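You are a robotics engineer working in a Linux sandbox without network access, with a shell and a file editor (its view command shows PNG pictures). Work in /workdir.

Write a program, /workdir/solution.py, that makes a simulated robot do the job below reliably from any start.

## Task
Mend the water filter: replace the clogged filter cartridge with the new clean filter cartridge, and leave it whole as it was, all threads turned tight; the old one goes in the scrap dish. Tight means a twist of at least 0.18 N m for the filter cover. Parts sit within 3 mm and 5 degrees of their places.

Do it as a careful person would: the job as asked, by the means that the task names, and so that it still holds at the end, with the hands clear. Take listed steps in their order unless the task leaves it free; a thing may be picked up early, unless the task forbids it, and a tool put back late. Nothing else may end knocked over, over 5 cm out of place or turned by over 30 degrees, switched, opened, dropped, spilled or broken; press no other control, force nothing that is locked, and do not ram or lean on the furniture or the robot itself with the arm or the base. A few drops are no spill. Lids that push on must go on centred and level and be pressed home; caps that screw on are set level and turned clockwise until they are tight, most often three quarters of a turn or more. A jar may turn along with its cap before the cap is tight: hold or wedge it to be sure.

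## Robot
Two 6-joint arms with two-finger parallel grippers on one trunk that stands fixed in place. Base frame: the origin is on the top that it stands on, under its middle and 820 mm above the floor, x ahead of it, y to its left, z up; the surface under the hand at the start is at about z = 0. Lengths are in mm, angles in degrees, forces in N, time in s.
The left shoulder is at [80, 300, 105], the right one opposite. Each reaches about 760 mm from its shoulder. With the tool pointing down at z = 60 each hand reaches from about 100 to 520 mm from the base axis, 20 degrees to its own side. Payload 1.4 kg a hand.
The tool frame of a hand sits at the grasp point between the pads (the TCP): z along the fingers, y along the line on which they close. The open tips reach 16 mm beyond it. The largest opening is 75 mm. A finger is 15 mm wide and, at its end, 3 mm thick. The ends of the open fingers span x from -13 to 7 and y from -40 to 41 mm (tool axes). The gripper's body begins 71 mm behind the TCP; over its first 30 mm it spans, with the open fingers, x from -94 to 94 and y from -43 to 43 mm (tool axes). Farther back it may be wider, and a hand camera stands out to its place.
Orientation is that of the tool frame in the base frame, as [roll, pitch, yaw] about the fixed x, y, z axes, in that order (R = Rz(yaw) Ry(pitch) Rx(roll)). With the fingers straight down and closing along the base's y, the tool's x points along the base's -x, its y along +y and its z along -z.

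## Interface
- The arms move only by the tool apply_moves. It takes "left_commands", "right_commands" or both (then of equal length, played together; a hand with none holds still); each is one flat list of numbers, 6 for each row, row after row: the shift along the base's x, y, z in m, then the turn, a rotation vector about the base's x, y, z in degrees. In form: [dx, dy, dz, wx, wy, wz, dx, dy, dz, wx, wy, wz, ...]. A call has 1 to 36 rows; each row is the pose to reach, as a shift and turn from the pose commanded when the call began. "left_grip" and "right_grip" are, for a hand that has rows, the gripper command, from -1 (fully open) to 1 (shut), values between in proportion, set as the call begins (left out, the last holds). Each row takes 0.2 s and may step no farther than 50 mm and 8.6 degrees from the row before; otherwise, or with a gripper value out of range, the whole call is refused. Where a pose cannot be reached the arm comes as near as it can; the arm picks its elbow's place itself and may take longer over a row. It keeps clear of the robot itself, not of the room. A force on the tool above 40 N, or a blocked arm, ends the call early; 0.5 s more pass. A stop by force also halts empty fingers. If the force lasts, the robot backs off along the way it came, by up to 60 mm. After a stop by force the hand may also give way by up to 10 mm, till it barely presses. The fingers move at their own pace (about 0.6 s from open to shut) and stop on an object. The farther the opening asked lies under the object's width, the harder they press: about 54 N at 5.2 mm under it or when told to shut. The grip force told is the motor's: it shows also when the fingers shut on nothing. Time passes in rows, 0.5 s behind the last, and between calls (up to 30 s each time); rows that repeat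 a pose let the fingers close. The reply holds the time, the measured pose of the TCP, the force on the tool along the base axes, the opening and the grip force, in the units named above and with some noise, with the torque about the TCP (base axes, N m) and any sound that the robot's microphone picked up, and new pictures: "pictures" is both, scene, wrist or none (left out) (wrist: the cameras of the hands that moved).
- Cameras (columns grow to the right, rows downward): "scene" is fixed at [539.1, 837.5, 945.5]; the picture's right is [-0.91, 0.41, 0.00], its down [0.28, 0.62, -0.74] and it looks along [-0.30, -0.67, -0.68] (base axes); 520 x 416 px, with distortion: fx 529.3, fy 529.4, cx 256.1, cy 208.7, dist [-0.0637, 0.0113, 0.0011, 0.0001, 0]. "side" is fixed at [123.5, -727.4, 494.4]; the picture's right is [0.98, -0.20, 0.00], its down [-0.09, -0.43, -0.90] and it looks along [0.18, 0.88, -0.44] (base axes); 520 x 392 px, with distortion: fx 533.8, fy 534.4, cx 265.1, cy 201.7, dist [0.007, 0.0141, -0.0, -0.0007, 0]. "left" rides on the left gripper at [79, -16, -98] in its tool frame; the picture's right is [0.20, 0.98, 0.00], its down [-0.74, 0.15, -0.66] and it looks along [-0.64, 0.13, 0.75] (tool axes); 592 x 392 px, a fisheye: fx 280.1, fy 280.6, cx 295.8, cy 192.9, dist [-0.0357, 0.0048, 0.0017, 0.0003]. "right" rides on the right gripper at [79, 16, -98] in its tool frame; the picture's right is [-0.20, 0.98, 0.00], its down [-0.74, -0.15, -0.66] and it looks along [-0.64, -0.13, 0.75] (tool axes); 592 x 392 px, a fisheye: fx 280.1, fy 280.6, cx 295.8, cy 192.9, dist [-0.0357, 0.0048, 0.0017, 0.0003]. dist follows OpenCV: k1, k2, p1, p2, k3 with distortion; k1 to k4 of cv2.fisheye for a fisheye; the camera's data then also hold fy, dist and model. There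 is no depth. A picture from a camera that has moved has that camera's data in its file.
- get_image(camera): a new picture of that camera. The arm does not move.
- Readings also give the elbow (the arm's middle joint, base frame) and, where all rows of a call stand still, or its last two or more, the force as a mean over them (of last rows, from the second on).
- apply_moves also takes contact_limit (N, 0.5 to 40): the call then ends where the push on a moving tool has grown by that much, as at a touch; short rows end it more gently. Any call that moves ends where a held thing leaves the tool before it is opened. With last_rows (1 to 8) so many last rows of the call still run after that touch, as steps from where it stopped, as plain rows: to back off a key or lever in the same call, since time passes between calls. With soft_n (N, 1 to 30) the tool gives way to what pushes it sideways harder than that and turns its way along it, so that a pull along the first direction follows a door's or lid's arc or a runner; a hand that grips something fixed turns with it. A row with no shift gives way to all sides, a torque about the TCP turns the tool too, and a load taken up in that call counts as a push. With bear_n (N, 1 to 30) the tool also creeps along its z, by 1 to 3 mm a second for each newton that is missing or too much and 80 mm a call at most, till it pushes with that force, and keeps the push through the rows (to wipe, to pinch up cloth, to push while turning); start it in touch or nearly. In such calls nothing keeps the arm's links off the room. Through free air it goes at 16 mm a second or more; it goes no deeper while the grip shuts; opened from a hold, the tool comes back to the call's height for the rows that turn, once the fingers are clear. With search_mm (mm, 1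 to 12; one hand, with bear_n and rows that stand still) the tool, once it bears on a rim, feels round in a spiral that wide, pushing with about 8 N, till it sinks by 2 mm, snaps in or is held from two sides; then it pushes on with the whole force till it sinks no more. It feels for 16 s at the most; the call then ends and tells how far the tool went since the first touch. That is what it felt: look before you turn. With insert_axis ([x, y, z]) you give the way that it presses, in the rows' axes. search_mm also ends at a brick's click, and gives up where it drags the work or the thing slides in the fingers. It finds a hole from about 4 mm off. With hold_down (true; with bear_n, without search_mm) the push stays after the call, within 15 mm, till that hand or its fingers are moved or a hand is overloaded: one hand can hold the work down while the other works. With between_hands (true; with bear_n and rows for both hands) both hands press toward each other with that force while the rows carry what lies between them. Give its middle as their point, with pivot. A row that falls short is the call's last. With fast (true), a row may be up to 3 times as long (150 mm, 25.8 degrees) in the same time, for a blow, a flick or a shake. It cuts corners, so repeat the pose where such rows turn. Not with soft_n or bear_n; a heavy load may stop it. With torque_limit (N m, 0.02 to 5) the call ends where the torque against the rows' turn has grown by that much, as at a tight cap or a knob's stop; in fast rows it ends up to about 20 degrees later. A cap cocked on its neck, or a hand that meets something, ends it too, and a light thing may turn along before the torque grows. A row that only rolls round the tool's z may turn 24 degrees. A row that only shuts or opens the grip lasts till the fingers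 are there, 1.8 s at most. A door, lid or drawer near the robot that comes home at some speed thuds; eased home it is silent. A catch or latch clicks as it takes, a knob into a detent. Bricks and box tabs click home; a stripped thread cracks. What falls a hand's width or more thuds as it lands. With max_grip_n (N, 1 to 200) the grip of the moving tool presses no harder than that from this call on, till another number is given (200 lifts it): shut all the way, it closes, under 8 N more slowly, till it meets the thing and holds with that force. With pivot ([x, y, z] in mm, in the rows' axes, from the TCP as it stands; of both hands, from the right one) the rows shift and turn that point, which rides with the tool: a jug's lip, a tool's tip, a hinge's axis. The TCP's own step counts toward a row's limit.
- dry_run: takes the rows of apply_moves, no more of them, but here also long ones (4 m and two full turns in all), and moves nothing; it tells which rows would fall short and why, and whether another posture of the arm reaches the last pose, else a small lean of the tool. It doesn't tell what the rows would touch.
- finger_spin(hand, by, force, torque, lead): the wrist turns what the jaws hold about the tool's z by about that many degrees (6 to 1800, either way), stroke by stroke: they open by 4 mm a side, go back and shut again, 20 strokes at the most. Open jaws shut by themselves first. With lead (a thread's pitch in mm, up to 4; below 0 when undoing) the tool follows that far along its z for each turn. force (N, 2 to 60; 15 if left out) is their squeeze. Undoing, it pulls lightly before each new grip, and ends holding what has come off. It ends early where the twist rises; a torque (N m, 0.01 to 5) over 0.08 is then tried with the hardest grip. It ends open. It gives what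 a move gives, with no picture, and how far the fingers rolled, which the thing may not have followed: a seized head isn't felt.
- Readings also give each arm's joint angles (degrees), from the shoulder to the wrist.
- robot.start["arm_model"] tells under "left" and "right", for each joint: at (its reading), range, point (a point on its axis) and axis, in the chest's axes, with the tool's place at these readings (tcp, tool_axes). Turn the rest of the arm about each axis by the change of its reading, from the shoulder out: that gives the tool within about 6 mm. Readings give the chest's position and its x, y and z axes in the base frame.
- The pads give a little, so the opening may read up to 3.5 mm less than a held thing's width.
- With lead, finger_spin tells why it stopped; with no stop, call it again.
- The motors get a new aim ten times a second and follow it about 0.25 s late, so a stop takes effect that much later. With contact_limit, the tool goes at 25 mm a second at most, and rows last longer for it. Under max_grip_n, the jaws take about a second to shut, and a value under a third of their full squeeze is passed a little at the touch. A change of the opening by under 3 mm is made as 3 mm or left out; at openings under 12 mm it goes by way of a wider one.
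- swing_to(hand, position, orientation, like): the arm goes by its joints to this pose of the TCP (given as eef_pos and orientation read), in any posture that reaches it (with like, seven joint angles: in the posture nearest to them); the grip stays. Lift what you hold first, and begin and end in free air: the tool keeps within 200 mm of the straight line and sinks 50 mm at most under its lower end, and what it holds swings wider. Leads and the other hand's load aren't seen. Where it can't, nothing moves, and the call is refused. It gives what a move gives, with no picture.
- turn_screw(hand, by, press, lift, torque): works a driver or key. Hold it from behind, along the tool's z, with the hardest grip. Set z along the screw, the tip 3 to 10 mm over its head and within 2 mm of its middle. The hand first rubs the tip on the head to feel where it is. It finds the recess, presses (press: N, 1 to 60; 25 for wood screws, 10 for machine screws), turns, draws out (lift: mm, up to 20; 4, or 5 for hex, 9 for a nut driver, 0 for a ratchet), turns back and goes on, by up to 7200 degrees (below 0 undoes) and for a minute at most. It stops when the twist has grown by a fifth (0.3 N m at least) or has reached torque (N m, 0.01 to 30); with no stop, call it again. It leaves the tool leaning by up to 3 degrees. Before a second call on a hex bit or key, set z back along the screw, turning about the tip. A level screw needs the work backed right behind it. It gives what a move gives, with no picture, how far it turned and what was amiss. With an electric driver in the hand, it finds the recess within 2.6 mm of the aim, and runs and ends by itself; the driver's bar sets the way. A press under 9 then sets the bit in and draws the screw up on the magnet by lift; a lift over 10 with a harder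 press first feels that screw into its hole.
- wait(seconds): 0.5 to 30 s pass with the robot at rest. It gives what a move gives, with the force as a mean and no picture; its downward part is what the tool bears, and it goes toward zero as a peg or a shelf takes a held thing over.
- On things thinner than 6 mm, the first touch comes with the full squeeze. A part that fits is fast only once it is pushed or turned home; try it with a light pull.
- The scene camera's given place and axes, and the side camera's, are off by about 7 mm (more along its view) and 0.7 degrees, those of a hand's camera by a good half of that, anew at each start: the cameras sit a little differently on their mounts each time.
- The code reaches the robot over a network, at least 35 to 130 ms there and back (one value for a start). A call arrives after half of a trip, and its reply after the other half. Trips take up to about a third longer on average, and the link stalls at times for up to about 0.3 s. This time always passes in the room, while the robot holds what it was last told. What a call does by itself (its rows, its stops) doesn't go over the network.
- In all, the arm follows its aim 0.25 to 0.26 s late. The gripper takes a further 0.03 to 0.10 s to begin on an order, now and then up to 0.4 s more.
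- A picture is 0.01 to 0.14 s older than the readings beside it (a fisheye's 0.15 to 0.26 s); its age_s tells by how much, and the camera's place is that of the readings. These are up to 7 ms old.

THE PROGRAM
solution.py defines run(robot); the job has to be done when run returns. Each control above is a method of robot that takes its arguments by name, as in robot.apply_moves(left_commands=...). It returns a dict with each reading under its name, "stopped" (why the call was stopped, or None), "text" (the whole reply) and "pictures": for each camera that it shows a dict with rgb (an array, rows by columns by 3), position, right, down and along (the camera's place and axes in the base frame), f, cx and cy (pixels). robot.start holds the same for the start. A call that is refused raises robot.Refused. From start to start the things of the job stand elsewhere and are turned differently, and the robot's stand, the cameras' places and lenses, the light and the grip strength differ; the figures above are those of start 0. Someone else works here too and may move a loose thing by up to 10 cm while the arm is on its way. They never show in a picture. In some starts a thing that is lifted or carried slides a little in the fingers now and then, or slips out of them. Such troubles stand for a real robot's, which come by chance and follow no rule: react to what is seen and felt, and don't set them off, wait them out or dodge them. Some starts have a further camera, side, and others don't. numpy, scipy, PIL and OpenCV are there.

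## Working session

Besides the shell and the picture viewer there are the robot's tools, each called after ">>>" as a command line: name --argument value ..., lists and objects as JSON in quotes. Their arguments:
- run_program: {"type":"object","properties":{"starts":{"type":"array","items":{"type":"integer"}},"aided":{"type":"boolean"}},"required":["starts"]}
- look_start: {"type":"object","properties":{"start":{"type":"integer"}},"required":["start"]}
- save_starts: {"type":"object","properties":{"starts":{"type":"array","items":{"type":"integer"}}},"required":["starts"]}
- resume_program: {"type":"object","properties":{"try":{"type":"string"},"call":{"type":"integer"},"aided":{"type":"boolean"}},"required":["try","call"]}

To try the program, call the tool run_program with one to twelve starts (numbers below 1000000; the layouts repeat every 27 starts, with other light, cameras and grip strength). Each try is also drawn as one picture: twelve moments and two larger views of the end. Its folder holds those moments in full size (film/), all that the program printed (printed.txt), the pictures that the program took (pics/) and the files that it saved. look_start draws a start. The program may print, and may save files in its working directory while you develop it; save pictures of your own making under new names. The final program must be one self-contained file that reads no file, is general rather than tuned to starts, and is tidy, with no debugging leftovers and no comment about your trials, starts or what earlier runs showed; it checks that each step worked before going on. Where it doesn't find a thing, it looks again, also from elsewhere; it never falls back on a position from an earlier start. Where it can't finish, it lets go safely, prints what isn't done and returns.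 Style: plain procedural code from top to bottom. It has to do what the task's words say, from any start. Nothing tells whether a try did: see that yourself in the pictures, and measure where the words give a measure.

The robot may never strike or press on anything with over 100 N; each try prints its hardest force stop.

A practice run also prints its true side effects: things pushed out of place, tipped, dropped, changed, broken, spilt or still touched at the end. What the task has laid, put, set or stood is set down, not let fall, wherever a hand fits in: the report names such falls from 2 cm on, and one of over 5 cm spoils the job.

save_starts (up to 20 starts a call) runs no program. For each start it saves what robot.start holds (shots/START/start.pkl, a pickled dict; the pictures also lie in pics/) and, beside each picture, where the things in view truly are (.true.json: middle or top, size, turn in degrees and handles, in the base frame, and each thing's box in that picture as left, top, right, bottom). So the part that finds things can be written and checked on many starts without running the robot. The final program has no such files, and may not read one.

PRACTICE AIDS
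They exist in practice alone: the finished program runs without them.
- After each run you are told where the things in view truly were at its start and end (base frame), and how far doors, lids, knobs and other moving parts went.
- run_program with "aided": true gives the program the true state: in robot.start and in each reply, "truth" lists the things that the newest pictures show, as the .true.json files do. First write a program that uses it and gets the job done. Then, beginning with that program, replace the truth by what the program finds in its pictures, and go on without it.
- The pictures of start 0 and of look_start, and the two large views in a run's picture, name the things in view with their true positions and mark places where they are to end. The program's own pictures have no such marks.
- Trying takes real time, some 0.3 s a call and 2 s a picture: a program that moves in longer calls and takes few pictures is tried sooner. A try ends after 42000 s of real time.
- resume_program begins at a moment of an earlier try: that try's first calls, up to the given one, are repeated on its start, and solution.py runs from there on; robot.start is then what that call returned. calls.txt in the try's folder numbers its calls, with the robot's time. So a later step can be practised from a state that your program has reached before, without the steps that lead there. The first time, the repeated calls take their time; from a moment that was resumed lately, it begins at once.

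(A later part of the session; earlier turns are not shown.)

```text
truly, at the start (base frame, mm): clean filter cartridge middle [320.0, -202.0, 50.0], turned -97.0 degrees; filter cover middle [283.0, -89.0, 88.0], turned -97.0 degrees; filter scrap top [273.0, 186.0, 16.0], turned -97.0 degrees; hair dryer switch middle [386.0, 372.0, 48.0], turned to -0.0 degrees (shut 0.0, open 50.0); hair dryer middle [365.0, 341.0, 36.0], turned -97.0 degrees; roller heater switch middle [473.0, 238.0, 28.0], turned to -0.0 degrees (shut 0.0, open 50.0); curling wand cord middle [488.0, -354.0, 49.0]; toothbrush charger middle [504.0, -309.0, 17.0], turned -97.0 degrees; roller heater lid middle [551.0, 304.0, 102.0], turned to -0.0 degrees (shut 0.0, open 95.0); nail lamp button middle [514.0, -185.0, 109.0], slid to -0.0 (shut 0.0, open 3.0); hot roller middle [400.0, 428.0, 30.0], turned 83.0 degrees; roller heater middle [551.0, 304.0, 35.0], turned -97.0 degrees; sprung minus contact middle [443.0, -443.0, 24.0], slid to -0.0 (shut 0.0, open 4.0); rechargeable cell middle [320.0, -420.0, 8.0], turned -77.0 degrees; scrap dish middle [273.0, 186.0, 22.0], turned -97.0 degrees; battery charger middle [456.0, -445.0, 14.0], turned -97.0 degrees
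truly, at the end (base frame, mm): clean filter cartridge middle [283.0, -90.0, 68.0], turned -80.0 degrees; filter cover middle [283.0, -89.0, 88.0], turned 42.0 degrees; clogged filter cartridge middle [273.0, 185.0, 54.0], turned -60.0 degrees; filter scrap top [273.0, 186.0, 16.0], turned -97.0 degrees; hair dryer middle [365.0, 341.0, 36.0], turned -97.0 degrees; hair dryer switch middle [386.0, 372.0, 48.0], turned to -0.0 degrees (shut 0.0, open 50.0); hot roller middle [400.0, 428.0, 30.0], turned 83.0 degrees; curling wand switch middle [216.0, -406.0, 44.0], turned to -0.0 degrees (shut 0.0, open 50.0); rechargeable cell middle [320.0, -420.0, 8.0], turned -77.0 degrees; curling wand middle [209.0, -506.0, 18.0], turned -97.0 degrees; water filter housing middle [283.0, -89.0, 38.0], turned -100.0 degrees; cleaner start button middle [484.0, 509.0, 25.0], slid to -0.0 (shut 0.0, open 3.0); roller heater lid middle [551.0, 304.0, 102.0], turned to -0.0 degrees (shut 0.0, open 95.0); scrap dish middle [273.0, 186.0, 22.0], turned -97.0 degrees; roller heater switch middle [473.0, 238.0, 28.0], turned to -0.0 degrees (shut 0.0, open 50.0); curling wand cord middle [488.0, -354.0, 49.0]
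truly, parts that move: hair dryer switch turns from 0 (shut) to 50 (open) degrees: -0 at the start, -0 to -0 on the way, -0 at the end; roller heater switch turns from 0 (shut) to 50 (open) degrees: -0 at the start, -0 to -0 on the way, -0 at the end; roller heater lid turns from 0 (shut) to 95 (open) degrees: -0 at the start, -0 to -0 on the way, -0 at the end; nail lamp button slides from 0 (shut) to 3 (open) mm: -0 at the start, -0 to -0 on the way, -0 at the end; sprung minus contact slides from 0 (shut) to 4 (open) mm: -0 at the start, -0 to -0 on the way, -0 at the end; curling wand switch turns from 0 (shut) to 50 (open) degrees: -0 at the start, -0 to -0 on the way, -0 at the end; cleaner start button slides from 0 (shut) to 3 (open) mm: -0 at the start, -0 to -0 on the way, -0 at the end; ultrasonic cleaner lid turns from 0 (shut) to 100 (open) degrees: -0 at the start, -0 to -0 on the way, -0 at the end
Done: the new cartridge is in, the cover is tight, and the old cartridge is in the dish.

start 3026: the program ran to its end; ended at 835 s after 537 calls; force stops 0; side effects: none; picture: runs/046_start3026/film.png
truly, at the start (base frame, mm): clean filter cartridge middle [360.0, -192.0, 50.0], turned -88.0 degrees; filter cover middle [307.0, -85.0, 88.0], turned -88.0 degrees; filter scrap top [256.0, 186.0, 16.0], turned -88.0 degrees; roller heater switch middle [447.0, 266.0, 28.0], turned to -0.0 degrees (shut 0.0, open 50.0); hair dryer switch middle [342.0, 386.0, 48.0], turned to -0.0 degrees (shut 0.0, open 50.0); roller heater lid middle [514.0, 343.0, 102.0], turned to -0.0 degrees (shut 0.0, open 95.0); hair dryer middle [325.0, 353.0, 36.0], turned -88.0 degrees; roller heater middle [515.0, 343.0, 35.0], turned -88.0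 degrees; rechargeable cell middle [392.0, -407.0, 8.0], turned -68.0 degrees; curling wand cord middle [549.0, -318.0, 49.0]; hot roller middle [347.0, 443.0, 30.0], turned 92.0 degrees; curling wand switch middle [286.0, -409.0, 44.0], turned to -0.0 degrees (shut 0.0, open 50.0); wax heat dial middle [424.0, 115.0, 40.0], turned to 0.0 degrees (shut 0.0, open 140.0); toothbrush charger middle [557.0, -271.0, 17.0], turned -88.0 degrees; scrap dish middle [256.0, 186.0, 22.0], turned -88.0 degrees; battery charger middle [529.0, -412.0, 14.0], turned -88.0 degrees
truly, at the end (base frame, mm): clean filter cartridge middle [307.0, -86.0, 68.0], turned -74.0 degrees; filter cover middle [307.0, -85.0, 88.0], turned 61.0 degrees; clogged filter cartridge middle [254.0, 185.0, 54.0], turned -56.0 degrees; filter scrap top [256.0, 186.0, 16.0], turned -88.0 degrees; hair dryer switch middle [342.0, 386.0, 48.0], turned to -0.0 degrees (shut 0.0, open 50.0); hair dryer middle [325.0, 353.0, 36.0], turned -88.0 degrees; hot roller middle [347.0, 443.0, 30.0], turned 92.0 degrees; curling wand switch middle [286.0, -409.0, 44.0], turned to -0.0 degrees (shut 0.0, open 50.0); roller heater lid middle [514.0, 343.0, 102.0], turned to -0.0 degrees (shut 0.0, open 95.0); roller heater switch middle [447.0, 266.0, 28.0], turned to -0.0 degrees (shut 0.0, open 50.0); water filter housing middle [307.0, -85.0, 38.0], turned -91.0 degrees; cleaner start button middle [419.0, 535.0, 25.0], slid to -0.0 (shut 0.0, open 3.0); scrap dish middle [256.0, 186.0, 22.0], turned -88.0 degrees; rechargeable cell middle [392.0, -407.0, 8.0], turned -68.0 degrees; roller heater middle [515.0, 343.0, 35.0], turned -88.0 degrees; curling wand middle [294.0, -509.0, 18.0], turned -88.0 degrees
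truly, parts that move: roller heater switch turns from 0 (shut) to 50 (open) degrees: -0 at the start, -0 to -0 on the way, -0 at the end; hair dryer switch turns from 0 (shut) to 50 (open) degrees: -0 at the start, -0 to -0 on the way, -0 at the end; roller heater lid turns from 0 (shut) to 95 (open) degrees: -0 at the start, -0 to -0 on the way, -0 at the end; curling wand switch turns from 0 (shut) to 50 (open) degrees: -0 at the start, -0 to -0 on the way, -0 at the end; wax heat dial turns from 0 (shut) to 140 (open) degrees: 0 at the start, 0 to 0 on the way, 0 at the end; nail lamp button slides from 0 (shut) to 3 (open) mm: -0 at the start, -0 to -0 on the way, -0 at the end; cleaner start button slides from 0 (shut) to 3 (open) mm: -0 at the start, -0 to -0 on the way, -0 at the end; ultrasonic cleaner lid turns from 0 (shut) to 100 (open) degrees: -0 at the start, -0 to -0 on the way, -0 at the end
Done: the new cartridge is in, the cover is tight, and the old cartridge is in the dish.

start 3027: the program ran to its end; ended at 857 s after 544 calls; force stops 0; side effects: none; picture: runs/046_start3027/film.png
truly, at the start (base frame, mm): clean filter cartridge middle [353.0, -157.0, 50.0], turned -89.0 degrees; filter cover middle [301.0, -49.0, 88.0], turned -89.0 degrees; filter scrap top [253.0, 222.0, 16.0], turned -89.0 degrees; roller heater switch middle [445.0, 300.0, 28.0], turned to -0.0 degrees (shut 0.0, open 50.0); rechargeable cell middle [382.0, -372.0, 8.0], turned -69.0 degrees; roller heater lid middle [513.0, 376.0, 102.0], turned to -0.0 degrees (shut 0.0, open 95.0); hair dryer switch middle [340.0, 421.0, 48.0], turned to -0.0 degrees (shut 0.0, open 50.0); curling wand cord middle [540.0, -285.0, 49.0]; wax heat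 dial middle [420.0, 150.0, 40.0], turned to 0.0 degrees (shut 0.0, open 140.0); curling wand switch middle [277.0, -373.0, 44.0], turned to -0.0 degrees (shut 0.0, open 50.0); hair dryer middle [324.0, 388.0, 36.0], turned -89.0 degrees; roller heater middle [514.0, 376.0, 35.0], turned -89.0 degrees; battery charger middle [520.0, -379.0, 14.0], turned -89.0 degrees; scrap dish middle [253.0, 222.0, 22.0], turned -89.0 degrees; wax warmer middle [508.0, 151.0, 38.0], turned -89.0 degrees; toothbrush charger middle [549.0, -238.0, 17.0], turned -89.0 degrees
truly, at the end (base frame, mm): clean filter cartridge middle [300.0, -50.0, 68.0], turned -75.0 degrees; filter cover middle [301.0, -49.0, 88.0], turned 73.0 degrees; clogged filter cartridge middle [251.0, 220.0, 54.0], turned -52.0 degrees; filter scrap top [253.0, 222.0, 16.0], turned -89.0 degrees; hair dryer switch middle [340.0, 421.0, 48.0], turned to -0.0 degrees (shut 0.0, open 50.0); hair dryer middle [324.0, 388.0, 36.0], turned -89.0 degrees; curling wand switch middle [277.0, -373.0, 44.0], turned to -0.0 degrees (shut 0.0, open 50.0); hot roller middle [347.0, 478.0, 30.0], turned 91.0 degrees; roller heater lid middle [513.0, 376.0, 102.0], turned to -0.0 degrees (shut 0.0, open 95.0); curling wand middle [284.0, -473.0, 18.0], turned -89.0 degrees; roller heater switch middle [445.0, 300.0, 28.0], turned to -0.0 degrees (shut 0.0, open 50.0); rechargeable cell middle [382.0, -372.0, 8.0], turned -69.0 degrees; scrap dish middle [253.0, 222.0, 22.0], turned -89.0 degrees; cleaner start button middle [419.0, 570.0, 25.0], slid to -0.0 (shut 0.0, open 3.0); roller heater middle [514.0, 376.0, 35.0], turned -89.0 degrees; water filter housing middle [301.0, -49.0, 38.0], turned -92.0 degrees
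truly, parts that move: roller heater switch turns from 0 (shut) to 50 (open) degrees: -0 at the start, -0 to -0 on the way, -0 at the end; roller heater lid turns from 0 (shut) to 95 (open) degrees: -0 at the start, -0 to -0 on the way, -0 at the end; hair dryer switch turns from 0 (shut) to 50 (open) degrees: -0 at the start, -0 to -0 on the way, -0 at the end; wax heat dial turns from 0 (shut) to 140 (open) degrees: 0 at the start, 0 to 0 on the way, 0 at the end; curling wand switch turns from 0 (shut) to 50 (open) degrees: -0 at the start, -0 to -0 on the way, -0 at the end; nail lamp button slides from 0 (shut) to 3 (open) mm: -0 at the start, -0 to -0 on the way, -0 at the end; cleaner start button slides from 0 (shut) to 3 (open) mm: -0 at the start, -0 to -0 on the way, -0 at the end; ultrasonic cleaner lid turns from 0 (shut) to 100 (open) degrees: -0 at the start, -0 to -0 on the way, -0 at the end
Done: the new cartridge is in, the cover is tight, and the old cartridge is in the dish.

start 3028: the program ran to its end; ended at 874 s after 537 calls; force stops 0; side effects: none; picture: runs/046_start3028/film.png
truly, at the start (base frame, mm): clean filter cartridge middle [360.0, -124.0, 50.0], turned -86.0 degrees; filter cover middle [303.0, -20.0, 88.0], turned -86.0 degrees; filter scrap top [240.0, 248.0, 16.0], turned -86.0 degrees; roller heater switch middle [427.0, 337.0, 28.0], turned to -0.0 degrees (shut 0.0, open 50.0); rechargeable cell middle [401.0, -338.0, 8.0], turned -66.0 degrees; curling wand switch middle [296.0, -344.0, 44.0], turned to -0.0 degrees (shut 0.0, open 50.0); wax heat dial middle [410.0, 185.0, 40.0], turned to 0.0 degrees (shut 0.0, open 140.0); roller heater lid middle [491.0, 417.0, 102.0], turned to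 -0.0 degrees (shut 0.0, open 95.0); sprung minus contact middle [526.0, -338.0, 24.0], slid to -0.0 (shut 0.0, open 4.0); wax warmer middle [498.0, 192.0, 38.0], turned -86.0 degrees; curling wand middle [308.0, -444.0, 18.0], turned -86.0 degrees; curling wand cord middle [554.0, -242.0, 49.0]; battery charger middle [539.0, -337.0, 14.0], turned -86.0 degrees; roller heater middle [492.0, 417.0, 35.0], turned -86.0 degrees; hair dryer switch middle [316.0, 452.0, 48.0], turned to -0.0 degrees (shut 0.0, open 50.0); scrap dish middle [240.0, 248.0, 22.0], turned -86.0 degrees
truly, at the end (base frame, mm): clean filter cartridge middle [302.0, -20.0, 68.0], turned -72.0 degrees; filter cover middle [303.0, -20.0, 88.0], turned 50.0 degrees; clogged filter cartridge middle [233.0, 243.0, 54.0], turned -48.0 degrees; filter scrap top [240.0, 248.0, 16.0], turned -86.0 degrees; hair dryer switch middle [316.0, 452.0, 48.0], turned to -0.0 degrees (shut 0.0, open 50.0); curling wand switch middle [296.0, -344.0, 44.0], turned to -0.0 degrees (shut 0.0, open 50.0); hair dryer middle [301.0, 418.0, 36.0], turned -86.0 degrees; roller heater lid middle [491.0, 417.0, 102.0], turned to -0.0 degrees (shut 0.0, open 95.0); hot roller middle [319.0, 510.0, 30.0], turned 94.0 degrees; roller heater switch middle [427.0, 337.0, 28.0], turned to -0.0 degrees (shut 0.0, open 50.0); curling wand middle [308.0, -444.0, 18.0], turned -86.0 degrees; rechargeable cell middle [401.0, -338.0, 8.0], turned -66.0 degrees; scrap dish middle [240.0, 248.0, 22.0], turned -86.0 degrees; roller heater middle [492.0, 417.0, 35.0], turned -86.0 degrees; wax heat dial middle [410.0, 185.0, 40.0], turned to 0.0 degrees (shut 0.0, open 140.0); cleaner start button middle [387.0, 605.0, 25.0], slid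 to -0.0 (shut 0.0, open 3.0)
truly, parts that move: roller heater switch turns from 0 (shut) to 50 (open) degrees: -0 at the start, -0 to -0 on the way, -0 at the end; curling wand switch turns from 0 (shut) to 50 (open) degrees: -0 at the start, -0 to -0 on the way, -0 at the end; wax heat dial turns from 0 (shut) to 140 (open) degrees: 0 at the start, 0 to 0 on the way, 0 at the end; roller heater lid turns from 0 (shut) to 95 (open) degrees: -0 at the start, -0 to -0 on the way, -0 at the end; sprung minus contact slides from 0 (shut) to 4 (open) mm: -0 at the start, -0 to -0 on the way, -0 at the end; hair dryer switch turns from 0 (shut) to 50 (open) degrees: -0 at the start, -0 to -0 on the way, -0 at the end; lavender oil bottle pump slides from 0 (shut) to 14 (open) mm: -0 at the start, -0 to -0 on the way, -0 at the end; cleaner start button slides from 0 (shut) to 3 (open) mm: -0 at the start, -0 to -0 on the way, -0 at the end
Done: the new cartridge is in, the cover is tight, and the old cartridge is in the dish.

start 3029: the program ran to its end; ended at 944 s after 591 calls; force stops 0; side effects: none; picture: runs/046_start3029/film.png
truly, at the start (base frame, mm): clean filter cartridge middle [373.0, -121.0, 50.0], turned -84.0 degrees; filter cover middle [312.0, -18.0, 88.0], turned -84.0 degrees; filter scrap top [242.0, 248.0, 16.0], turned -84.0 degrees; roller heater switch middle [426.0, 342.0, 28.0], turned to -0.0 degrees (shut 0.0, open 50.0); rechargeable cell middle [420.0, -333.0, 8.0], turned -64.0 degrees; curling wand switch middle [315.0, -343.0, 44.0], turned to -0.0 degrees (shut 0.0, open 50.0); wax heat dial middle [414.0, 190.0, 40.0], turned to 0.0 degrees (shut 0.0, open 140.0); roller heater lid middle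 [487.0, 424.0, 102.0], turned to -0.0 degrees (shut 0.0, open 95.0); wax warmer middle [501.0, 199.0, 38.0], turned -84.0 degrees; curling wand middle [330.0, -442.0, 18.0], turned -84.0 degrees; sprung minus contact middle [544.0, -329.0, 24.0], slid to -0.0 (shut 0.0, open 4.0); roller heater middle [488.0, 424.0, 35.0], turned -84.0 degrees; battery charger middle [557.0, -328.0, 14.0], turned -84.0 degrees; curling wand cord middle [570.0, -233.0, 49.0]; scrap dish middle [242.0, 248.0, 22.0], turned -84.0 degrees; hair dryer switch middle [312.0, 454.0, 48.0], turned to -0.0 degrees (shut 0.0, open 50.0)
truly, at the end (base frame, mm): clean filter cartridge middle [312.0, -19.0, 68.0], turned -75.0 degrees; filter cover middle [312.0, -18.0, 88.0], turned 82.0 degrees; clogged filter cartridge middle [239.0, 239.0, 54.0], turned -58.0 degrees; filter scrap top [242.0, 248.0, 16.0], turned -84.0 degrees; hair dryer switch middle [312.0, 454.0, 48.0], turned to -0.0 degrees (shut 0.0, open 50.0); curling wand switch middle [315.0, -343.0, 44.0], turned to -0.0 degrees (shut 0.0, open 50.0); hair dryer middle [298.0, 420.0, 36.0], turned -84.0 degrees; roller heater lid middle [487.0, 424.0, 102.0], turned to -0.0 degrees (shut 0.0, open 95.0); roller heater switch middle [426.0, 342.0, 28.0], turned to -0.0 degrees (shut 0.0, open 50.0); hot roller middle [313.0, 512.0, 30.0], turned 96.0 degrees; curling wand middle [330.0, -442.0, 18.0], turned -84.0 degrees; scrap dish middle [242.0, 248.0, 22.0], turned -84.0 degrees; roller heater middle [488.0, 424.0, 35.0], turned -84.0 degrees; rechargeable cell middle [420.0, -333.0, 8.0], turned -64.0 degrees; wax heat dial middle [414.0, 190.0, 40.0], turned to 0.0 degrees (shut 0.0, open 140.0); cleaner start button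 middle [378.0, 609.0, 25.0], slid to -0.0 (shut 0.0, open 3.0)
truly, parts that move: roller heater switch turns from 0 (shut) to 50 (open) degrees: -0 at the start, -0 to -0 on the way, -0 at the end; curling wand switch turns from 0 (shut) to 50 (open) degrees: -0 at the start, -0 to -0 on the way, -0 at the end; wax heat dial turns from 0 (shut) to 140 (open) degrees: 0 at the start, 0 to 0 on the way, 0 at the end; roller heater lid turns from 0 (shut) to 95 (open) degrees: -0 at the start, -0 to -0 on the way, -0 at the end; sprung minus contact slides from 0 (shut) to 4 (open) mm: -0 at the start, -0 to -0 on the way, -0 at the end; hair dryer switch turns from 0 (shut) to 50 (open) degrees: -0 at the start, -0 to -0 on the way, -0 at the end; lavender oil bottle pump slides from 0 (shut) to 14 (open) mm: -0 at the start, -0 to -0 on the way, -0 at the end; cleaner start button slides from 0 (shut) to 3 (open) mm: -0 at the start, -0 to -0 on the way, -0 at the end
The new cartridge slipped out of the fingers.
Done: the new cartridge is in, the cover is tight, and the old cartridge is in the dish.

start 3030: the program ran to its end; ended at 865 s after 544 calls; force stops 0; side effects: none; picture: runs/046_start3030/film.png
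truly, at the start (base frame, mm): clean filter cartridge middle [351.0, -168.0, 50.0], turned -91.0 degrees; filter cover middle [303.0, -59.0, 88.0], turned -91.0 degrees; filter scrap top [264.0, 213.0, 16.0], turned -91.0 degrees; roller heater switch middle [458.0, 285.0, 28.0], turned to -0.0 degrees (shut 0.0, open 50.0); hair dryer switch middle [358.0, 410.0, 48.0], turned to -0.0 degrees (shut 0.0, open 50.0); roller heater lid middle [529.0, 359.0, 102.0], turned to -0.0 degrees (shut 0.0, open 95.0); rechargeable cell middle [373.0, -385.0, 8.0], turned -71.0 degrees; hair dryer middle [340.0, 377.0, 36.0], turned -91.0 degrees; curling wand cord middle [534.0, -303.0, 49.0]; roller heater middle [530.0, 359.0, 35.0], turned -91.0 degrees; curling wand switch middle [268.0, -382.0, 44.0], turned to -0.0 degrees (shut 0.0, open 50.0); wax heat dial middle [428.0, 136.0, 40.0], turned to 0.0 degrees (shut 0.0, open 140.0); scrap dish middle [264.0, 213.0, 22.0], turned -91.0 degrees; toothbrush charger middle [545.0, -256.0, 17.0], turned -91.0 degrees; battery charger middle [510.0, -396.0, 14.0], turned -91.0 degrees; hot roller middle [366.0, 467.0, 30.0], turned 89.0 degrees
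truly, at the end (base frame, mm): clean filter cartridge middle [302.0, -60.0, 68.0], turned -75.0 degrees; filter cover middle [303.0, -59.0, 88.0], turned 46.0 degrees; clogged filter cartridge middle [265.0, 215.0, 54.0], turned -53.0 degrees; filter scrap top [264.0, 213.0, 16.0], turned -91.0 degrees; hair dryer switch middle [358.0, 410.0, 48.0], turned to -0.0 degrees (shut 0.0, open 50.0); hair dryer middle [340.0, 377.0, 36.0], turned -91.0 degrees; curling wand switch middle [268.0, -382.0, 44.0], turned to -0.0 degrees (shut 0.0, open 50.0); hot roller middle [366.0, 467.0, 30.0], turned 89.0 degrees; roller heater lid middle [529.0, 359.0, 102.0], turned to -0.0 degrees (shut 0.0, open 95.0); curling wand middle [271.0, -482.0, 18.0], turned -91.0 degrees; roller heater switch middle [458.0, 285.0, 28.0], turned to -0.0 degrees (shut 0.0, open 50.0); rechargeable cell middle [373.0, -385.0, 8.0], turned -71.0 degrees; scrap dish middle [264.0, 213.0, 22.0], turned -91.0 degrees; cleaner start button middle [442.0, 555.0, 25.0], slid to -0.0 (shut 0.0, open 3.0); water filter housing middle [303.0, -59.0, 38.0], turned -94.0 degrees; roller heater middle [530.0, 359.0, 35.0], turned -91.0 degrees
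truly, parts that move: roller heater switch turns from 0 (shut) to 50 (open) degrees: -0 at the start, -0 to -0 on the way, -0 at the end; hair dryer switch turns from 0 (shut) to 50 (open) degrees: -0 at the start, -0 to -0 on the way, -0 at the end; roller heater lid turns from 0 (shut) to 95 (open) degrees: -0 at the start, -0 to -0 on the way, -0 at the end; curling wand switch turns from 0 (shut) to 50 (open) degrees: -0 at the start, -0 to -0 on the way, -0 at the end; wax heat dial turns from 0 (shut) to 140 (open) degrees: 0 at the start, 0 to 0 on the way, 0 at the end; nail lamp button slides from 0 (shut) to 3 (open) mm: -0 at the start, -0 to -0 on the way, -0 at the end; cleaner start button slides from 0 (shut) to 3 (open) mm: -0 at the start, -0 to -0 on the way, -0 at the end; ultrasonic cleaner lid turns from 0 (shut) to 100 (open) degrees: -0 at the start, -0 to -0 on the way, -0 at the end
Done: the new cartridge is in, the cover is tight, and the old cartridge is in the dish.

start 3031: the program ran to its end; ended at 821 s after 515 calls; force stops 0; side effects: none; picture: runs/046_start3031/film.png
truly, at the start (base frame, mm): clean filter cartridge middle [330.0, -217.0, 50.0], turned -96.0 degrees; filter cover middle [290.0, -105.0, 88.0], turned -96.0 degrees; filter scrap top [274.0, 170.0, 16.0], turned -96.0 degrees; hair dryer switch middle [384.0, 358.0, 48.0], turned to -0.0 degrees (shut 0.0, open 50.0); hair dryer middle [364.0, 327.0, 36.0], turned -96.0 degrees; roller heater switch middle [473.0, 226.0, 28.0], turned to -0.0 degrees (shut 0.0, open 50.0); curling wand cord middle [501.0, -366.0, 49.0]; hot roller middle [397.0, 414.0, 30.0], turned 84.0 degrees; roller heater lid middle [550.0, 294.0, 102.0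], turned to -0.0 degrees (shut 0.0, open 95.0); nail lamp button middle [523.0, -196.0, 109.0], slid to -0.0 (shut 0.0, open 3.0); toothbrush charger middle [515.0, -321.0, 17.0], turned -96.0 degrees; roller heater middle [551.0, 294.0, 35.0], turned -96.0 degrees; rechargeable cell middle [334.0, -435.0, 8.0], turned -76.0 degrees; scrap dish middle [274.0, 170.0, 22.0], turned -96.0 degrees; sprung minus contact middle [457.0, -456.0, 24.0], slid to -0.0 (shut 0.0, open 4.0); battery charger middle [470.0, -457.0, 14.0], turned -96.0 degrees
truly, at the end (base frame, mm): clean filter cartridge middle [289.0, -105.0, 68.0], turned -77.0 degrees; filter cover middle [290.0, -105.0, 88.0], turned 78.0 degrees; clogged filter cartridge middle [276.0, 171.0, 54.0], turned -56.0 degrees; filter scrap top [274.0, 170.0, 16.0], turned -96.0 degrees; hair dryer switch middle [384.0, 358.0, 48.0], turned to -0.0 degrees (shut 0.0, open 50.0); hair dryer middle [364.0, 327.0, 36.0], turned -96.0 degrees; hot roller middle [397.0, 414.0, 30.0], turned 84.0 degrees; curling wand switch middle [229.0, -423.0, 44.0], turned to -0.0 degrees (shut 0.0, open 50.0); water filter housing middle [290.0, -105.0, 38.0], turned -99.0 degrees; rechargeable cell middle [334.0, -435.0, 8.0], turned -76.0 degrees; cleaner start button middle [479.0, 497.0, 25.0], slid to -0.0 (shut 0.0, open 3.0); curling wand middle [224.0, -523.0, 18.0], turned -96.0 degrees; roller heater lid middle [550.0, 294.0, 102.0], turned to -0.0 degrees (shut 0.0, open 95.0); roller heater switch middle [473.0, 226.0, 28.0], turned to -0.0 degrees (shut 0.0, open 50.0); scrap dish middle [274.0, 170.0, 22.0], turned -96.0 degrees; nail lamp button middle [523.0, -196.0, 109.0], slid to -0.0 (shut 0.0, open 3.0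)
truly, parts that move: hair dryer switch turns from 0 (shut) to 50 (open) degrees: -0 at the start, -0 to -0 on the way, -0 at the end; roller heater switch turns from 0 (shut) to 50 (open) degrees: -0 at the start, -0 to -0 on the way, -0 at the end; roller heater lid turns from 0 (shut) to 95 (open) degrees: -0 at the start, -0 to -0 on the way, -0 at the end; nail lamp button slides from 0 (shut) to 3 (open) mm: -0 at the start, -0 to -0 on the way, -0 at the end; sprung minus contact slides from 0 (shut) to 4 (open) mm: -0 at the start, -0 to -0 on the way, -0 at the end; curling wand switch turns from 0 (shut) to 50 (open) degrees: -0 at the start, -0 to -0 on the way, -0 at the end; cleaner start button slides from 0 (shut) to 3 (open) mm: -0 at the start, -0 to -0 on the way, -0 at the end; ultrasonic cleaner lid turns from 0 (shut) to 100 (open) degrees: -0 at the start, -0 to -0 on the way, -0 at the end
The old cartridge slipped out of the fingers.
Done: the new cartridge is in, the cover is tight, and the old cartridge is in the dish.

start 3032: the program ran to its end; ended at 851 s after 535 calls; force stops 0; side effects: none; picture: runs/046_start3032/film.png
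truly, at the start (base frame, mm): clean filter cartridge middle [363.0, -148.0, 50.0], turned -85.0 degrees; filter cover middle [304.0, -44.0, 88.0], turned -85.0 degrees; filter scrap top [239.0, 223.0, 16.0], turned -85.0 degrees; roller heater switch middle [424.0, 314.0, 28.0], turned to -0.0 degrees (shut 0.0, open 50.0); rechargeable cell middle [407.0, -361.0, 8.0], turned -65.0 degrees; roller heater lid middle [487.0, 395.0, 102.0], turned to -0.0 degrees (shut 0.0, open 95.0); curling wand switch middle [302.0, -369.0, 44.0], turned to -0.0 degrees (shut 0.0, open 50.0); wax heat dial middle [410.0, 162.0, 40.0], turned to 0.0 degrees (shut 0.0, open 140.0); roller heater middle [488.0, 395.0, 35.0], turned -85.0 degrees; sprung minus contact middle [532.0, -359.0, 24.0], slid to -0.0 (shut 0.0, open 4.0); curling wand cord middle [559.0, -263.0, 49.0]; hair dryer switch middle [312.0, 428.0, 48.0], turned to -0.0 degrees (shut 0.0, open 50.0); wax warmer middle [497.0, 170.0, 38.0], turned -85.0 degrees; curling wand middle [315.0, -468.0, 18.0], turned -85.0 degrees; battery charger middle [545.0, -358.0, 14.0], turned -85.0 degrees; hair dryer middle [298.0, 394.0, 36.0], turned -85.0 degrees
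truly, at the end (base frame, mm): clean filter cartridge middle [304.0, -45.0, 68.0], turned -68.0 degrees; filter cover middle [305.0, -44.0, 88.0], turned 89.0 degrees; clogged filter cartridge middle [237.0, 226.0, 54.0], turned -47.0 degrees; filter scrap top [239.0, 223.0, 16.0], turned -85.0 degrees; hair dryer switch middle [312.0, 428.0, 48.0], turned to -0.0 degrees (shut 0.0, open 50.0); curling wand switch middle [302.0, -369.0, 44.0], turned to -0.0 degrees (shut 0.0, open 50.0); hair dryer middle [298.0, 394.0, 36.0], turned -85.0 degrees; hot roller middle [315.0, 485.0, 30.0], turned 95.0 degrees; roller heater lid middle [487.0, 395.0, 102.0], turned to -0.0 degrees (shut 0.0, open 95.0); roller heater switch middle [424.0, 314.0, 28.0], turned to -0.0 degrees (shut 0.0, open 50.0); curling wand middle [315.0, -468.0, 18.0], turned -85.0 degrees; rechargeable cell middle [407.0, -361.0, 8.0], turned -65.0 degrees; roller heater middle [488.0, 395.0, 35.0], turned -85.0 degrees; scrap dish middle [239.0, 223.0, 22.0], turned -85.0 degrees; cleaner start button middle [381.0, 581.0, 25.0], slid to -0.0 (shut 0.0, open 3.0); water filter housing middle [305.0, -44.0, 38.0], turned -88.0 degrees
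truly, parts that move: roller heater switch turns from 0 (shut) to 50 (open) degrees: -0 at the start, -0 to -0 on the way, -0 at the end; roller heater lid turns from 0 (shut) to 95 (open) degrees: -0 at the start, -0 to -0 on the way, -0 at the end; curling wand switch turns from 0 (shut) to 50 (open) degrees: -0 at the start, -0 to -0 on the way, -0 at the end; wax heat dial turns from 0 (shut) to 140 (open) degrees: 0 at the start, 0 to 0 on the way, 0 at the end; sprung minus contact slides from 0 (shut) to 4 (open) mm: -0 at the start, -0 to -0 on the way, -0 at the end; hair dryer switch turns from 0 (shut) to 50 (open) degrees: -0 at the start, -0 to -0 on the way, -0 at the end; nail lamp button slides from 0 (shut) to 3 (open) mm: -0 at the start, -0 to -0 on the way, -0 at the end; lavender oil bottle pump slides from 0 (shut) to 14 (open) mm: -0 at the start, -0 to -0 on the way, -0 at the end
Done: the new cartridge is in, the cover is tight, and the old cartridge is in the dish.

start 3033: the program ran to its end; ended at 873 s after 543 calls; force stops 0; side effects: none; picture: runs/046_start3033/film.png
truly, at the start (base frame, mm): clean filter cartridge middle [328.0, -195.0, 50.0], turned -97.0 degrees; filter cover middle [291.0, -82.0, 88.0], turned -97.0 degrees; filter scrap top [280.0, 194.0, 16.0], turned -97.0 degrees; hair dryer switch middle [393.0, 380.0, 48.0], turned to -0.0 degrees (shut 0.0, open 50.0); hair dryer middle [372.0, 349.0, 36.0], turned -97.0 degrees; roller heater switch middle [480.0, 246.0, 28.0], turned to -0.0 degrees (shut 0.0, open 50.0); curling wand cord middle [496.0, -347.0, 49.0]; toothbrush charger middle [512.0, -302.0, 17.0], turned -97.0 degrees; roller heater lid middle [557.0, 312.0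, 102.0], turned to -0.0 degrees (shut 0.0, open 95.0); hot roller middle [406.0, 436.0, 30.0], turned 83.0 degrees; nail lamp button middle [521.0, -177.0, 109.0], slid to -0.0 (shut 0.0, open 3.0); rechargeable cell middle [328.0, -412.0, 8.0], turned -77.0 degrees; sprung minus contact middle [451.0, -435.0, 24.0], slid to -0.0 (shut 0.0, open 4.0); scrap dish middle [280.0, 194.0, 22.0], turned -97.0 degrees; roller heater middle [558.0, 312.0, 35.0], turned -97.0 degrees; battery charger middle [464.0, -437.0, 14.0], turned -97.0 degrees
truly, at the end (base frame, mm): clean filter cartridge middle [291.0, -83.0, 68.0], turned -81.0 degrees; filter cover middle [291.0, -82.0, 88.0], turned 41.0 degrees; clogged filter cartridge middle [277.0, 193.0, 54.0], turned -61.0 degrees; filter scrap top [280.0, 194.0, 16.0], turned -97.0 degrees; hair dryer middle [372.0, 349.0, 36.0], turned -97.0 degrees; hair dryer switch middle [393.0, 380.0, 48.0], turned to -0.0 degrees (shut 0.0, open 50.0); curling wand switch middle [224.0, -399.0, 44.0], turned to -0.0 degrees (shut 0.0, open 50.0); hot roller middle [406.0, 436.0, 30.0], turned 83.0 degrees; rechargeable cell middle [328.0, -412.0, 8.0], turned -77.0 degrees; curling wand middle [217.0, -499.0, 18.0], turned -97.0 degrees; water filter housing middle [291.0, -82.0, 38.0], turned -100.0 degrees; scrap dish middle [280.0, 194.0, 22.0], turned -97.0 degrees; roller heater lid middle [557.0, 312.0, 102.0], turned to -0.0 degrees (shut 0.0, open 95.0); roller heater switch middle [480.0, 246.0, 28.0], turned to -0.0 degrees (shut 0.0, open 50.0); cleaner start button middle [490.0, 516.0, 25.0], slid to -0.0 (shut 0.0, open 3.0); curling wand cord middle [496.0, -347.0, 49.0]
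truly, parts that move: hair dryer switch turns from 0 (shut) to 50 (open) degrees: -0 at the start, -0 to -0 on the way, -0 at the end; roller heater switch turns from 0 (shut) to 50 (open) degrees: -0 at the start, -0 to -0 on the way, -0 at the end; roller heater lid turns from 0 (shut) to 95 (open) degrees: -0 at the start, -0 to -0 on the way, -0 at the end; nail lamp button slides from 0 (shut) to 3 (open) mm: -0 at the start, -0 to -0 on the way, -0 at the end; sprung minus contact slides from 0 (shut) to 4 (open) mm: -0 at the start, -0 to -0 on the way, -0 at the end; curling wand switch turns from 0 (shut) to 50 (open) degrees: -0 at the start, -0 to -0 on the way, -0 at the end; cleaner start button slides from 0 (shut) to 3 (open) mm: -0 at the start, -0 to -0 on the way, -0 at the end; ultrasonic cleaner lid turns from 0 (shut) to 100 (open) degrees: -0 at the start, -0 to -0 on the way, -0 at the end
Done: the new cartridge is in, the cover is tight, and the old cartridge is in the dish.
```

```bash
cd /workdir && cat t43.py; ls runs/046_start3022 runs/046_start3022/pics | head -20; sed -n 395,425p runs/046_start3022/calls.txt | cut -c1-220; tail -22 runs/046_start3022/calls.txt | cut -c1-250
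```

```text
# contact sheet of a try's own pictures: RUNDIR first last (index among its pictures) [x0 x1 y0 y1 scale]
import sys,glob,cv2,numpy as np
F=sorted(glob.glob(f'runs/{sys.argv[1]}/pics/*_right.png'),key=lambda f:int(f.split('/')[-1].split('_')[0]))
C=[l.split()[0] for l in open(f'runs/{sys.argv[1]}/calls.txt') if 'get_image' in l]; F=F[-len(C):]
x0,x1,y0,y1,sc=map(float,sys.argv[4:9]) if len(sys.argv)>4 else (0,592,0,310,0.6)
L=[]
for c,f in zip(C,F):
    if int(sys.argv[2])<=int(c)<=int(sys.argv[3]):
        im=cv2.resize(cv2.imread(f)[int(y0):int(y1),int(x0):int(x1)],None,fx=sc,fy=sc,interpolation=cv2.INTER_CUBIC); cv2.putText(im,c,(3,15),0,0.55,(255,0,255),2); L.append(im)
n=max(1,int(1400/L[0].shape[1]))
while len(L)%n: L.append(L[0]*0)
cv2.imwrite('tmp/v.png',np.vstack([np.hstack(L[i:i+n]) for i in range(0,len(L),n)]))
runs/046_start3022:
calls.txt
film
film.png
pics
printed.txt
solution.py

runs/046_start3022/pics:
000_left.json
000_left.png
000_right.json
000_right.png
000_scene.json
000_scene.png
000_side.json
000_side.png
007_right.json
007_right.png
011_right.json
395 602.5 s apply_moves
396 603.7 s apply_moves
397 604.8 s wait
398 607.0 s apply_moves
399 608.0 s wait
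400 609.3 s apply_moves
401 610.4 s wait
402 612.0 s apply_moves
403 613.1 s wait
404 613.1 s get_image
405 614.9 s apply_moves
406 616.0 s wait
407 618.2 s apply_moves
408 619.3 s wait
409 620.9 s apply_moves
410 622.0 s wait
411 623.2 s apply_moves
412 624.3 s wait
413 624.4 s get_image
414 627.3 s apply_moves
415 628.4 s wait
416 629.6 s apply_moves
417 630.7 s wait
418 630.8 s get_image
419 633.3 s apply_moves
420 634.4 s wait
421 634.5 s get_image
422 637.1 s apply_moves
423 638.2 s wait
424 638.3 s get_image
425 641.0 s apply_moves
515 823.5 s apply_moves
516 824.6 s wait
517 824.7 s get_image
518 826.1 s apply_moves
519 827.2 s wait
520 834.2 s apply_moves
521 835.3 s wait
522 836.3 s apply_moves
523 837.4 s wait
524 838.4 s apply_moves
525 839.5 s wait
526 840.5 s apply_moves
527 841.6 s wait
528 842.8 s apply_moves
529 843.9 s wait
530 844.0 s get_image
531 845.4 s apply_moves
532 846.5 s wait
533 849.3 s apply_moves
534 850.4 s wait
535 853.8 s apply_moves
536 854.9 s wait
```

```bash
cd /workdir && cat > t51.py <<'EOF'
# for each try of a run: the last close picture of the gasket (after its release on the stub)
import sys,glob,cv2,numpy as np
L=[]
for d in sorted(glob.glob(f'runs/{sys.argv[1]}_start*')):
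    F=sorted(glob.glob(d+'/pics/*_right.png'),key=lambda f:int(f.split('/')[-1].split('_')[0]))
    for f in F[::-1]:
        im=cv2.imread(f); a=im.astype(float)+10; m=((np.log(a[...,2]/a[...,1])>0.55)&(np.log(a[...,2]*a[...,0]/a[...,1]**2)>0.35)&(a[...,2]>70)).astype(np.uint8)
        m[:60]=0; m[230:]=0; m[:,:220]=0; m[:,400:]=0
        n,lab,st,c=cv2.connectedComponentsWithStats(cv2.morphologyEx(m,cv2.MORPH_OPEN,np.ones((3,3))))
        if n>1 and st[1:,4].max()>600:
            x,y=c[1+st[1:,4].argmax()].astype(int); t=cv2.resize(im[y-55:y+60,x-58:x+58],None,fx=3,fy=3,interpolation=cv2.INTER_CUBIC)
            cv2.putText(t,d[-4:]+' '+f.split('/')[-1][:3],(3,15),0,0.55,(255,0,255),2); L.append(t); break
while len(L)%4: L.append(L[0]*0)
cv2.imwrite('tmp/v.png',np.vstack([np.hstack(L[i:i+4]) for i in range(0,len(L),4)]))
EOF
python3 t51.py 046
```

```text
(no output)
```

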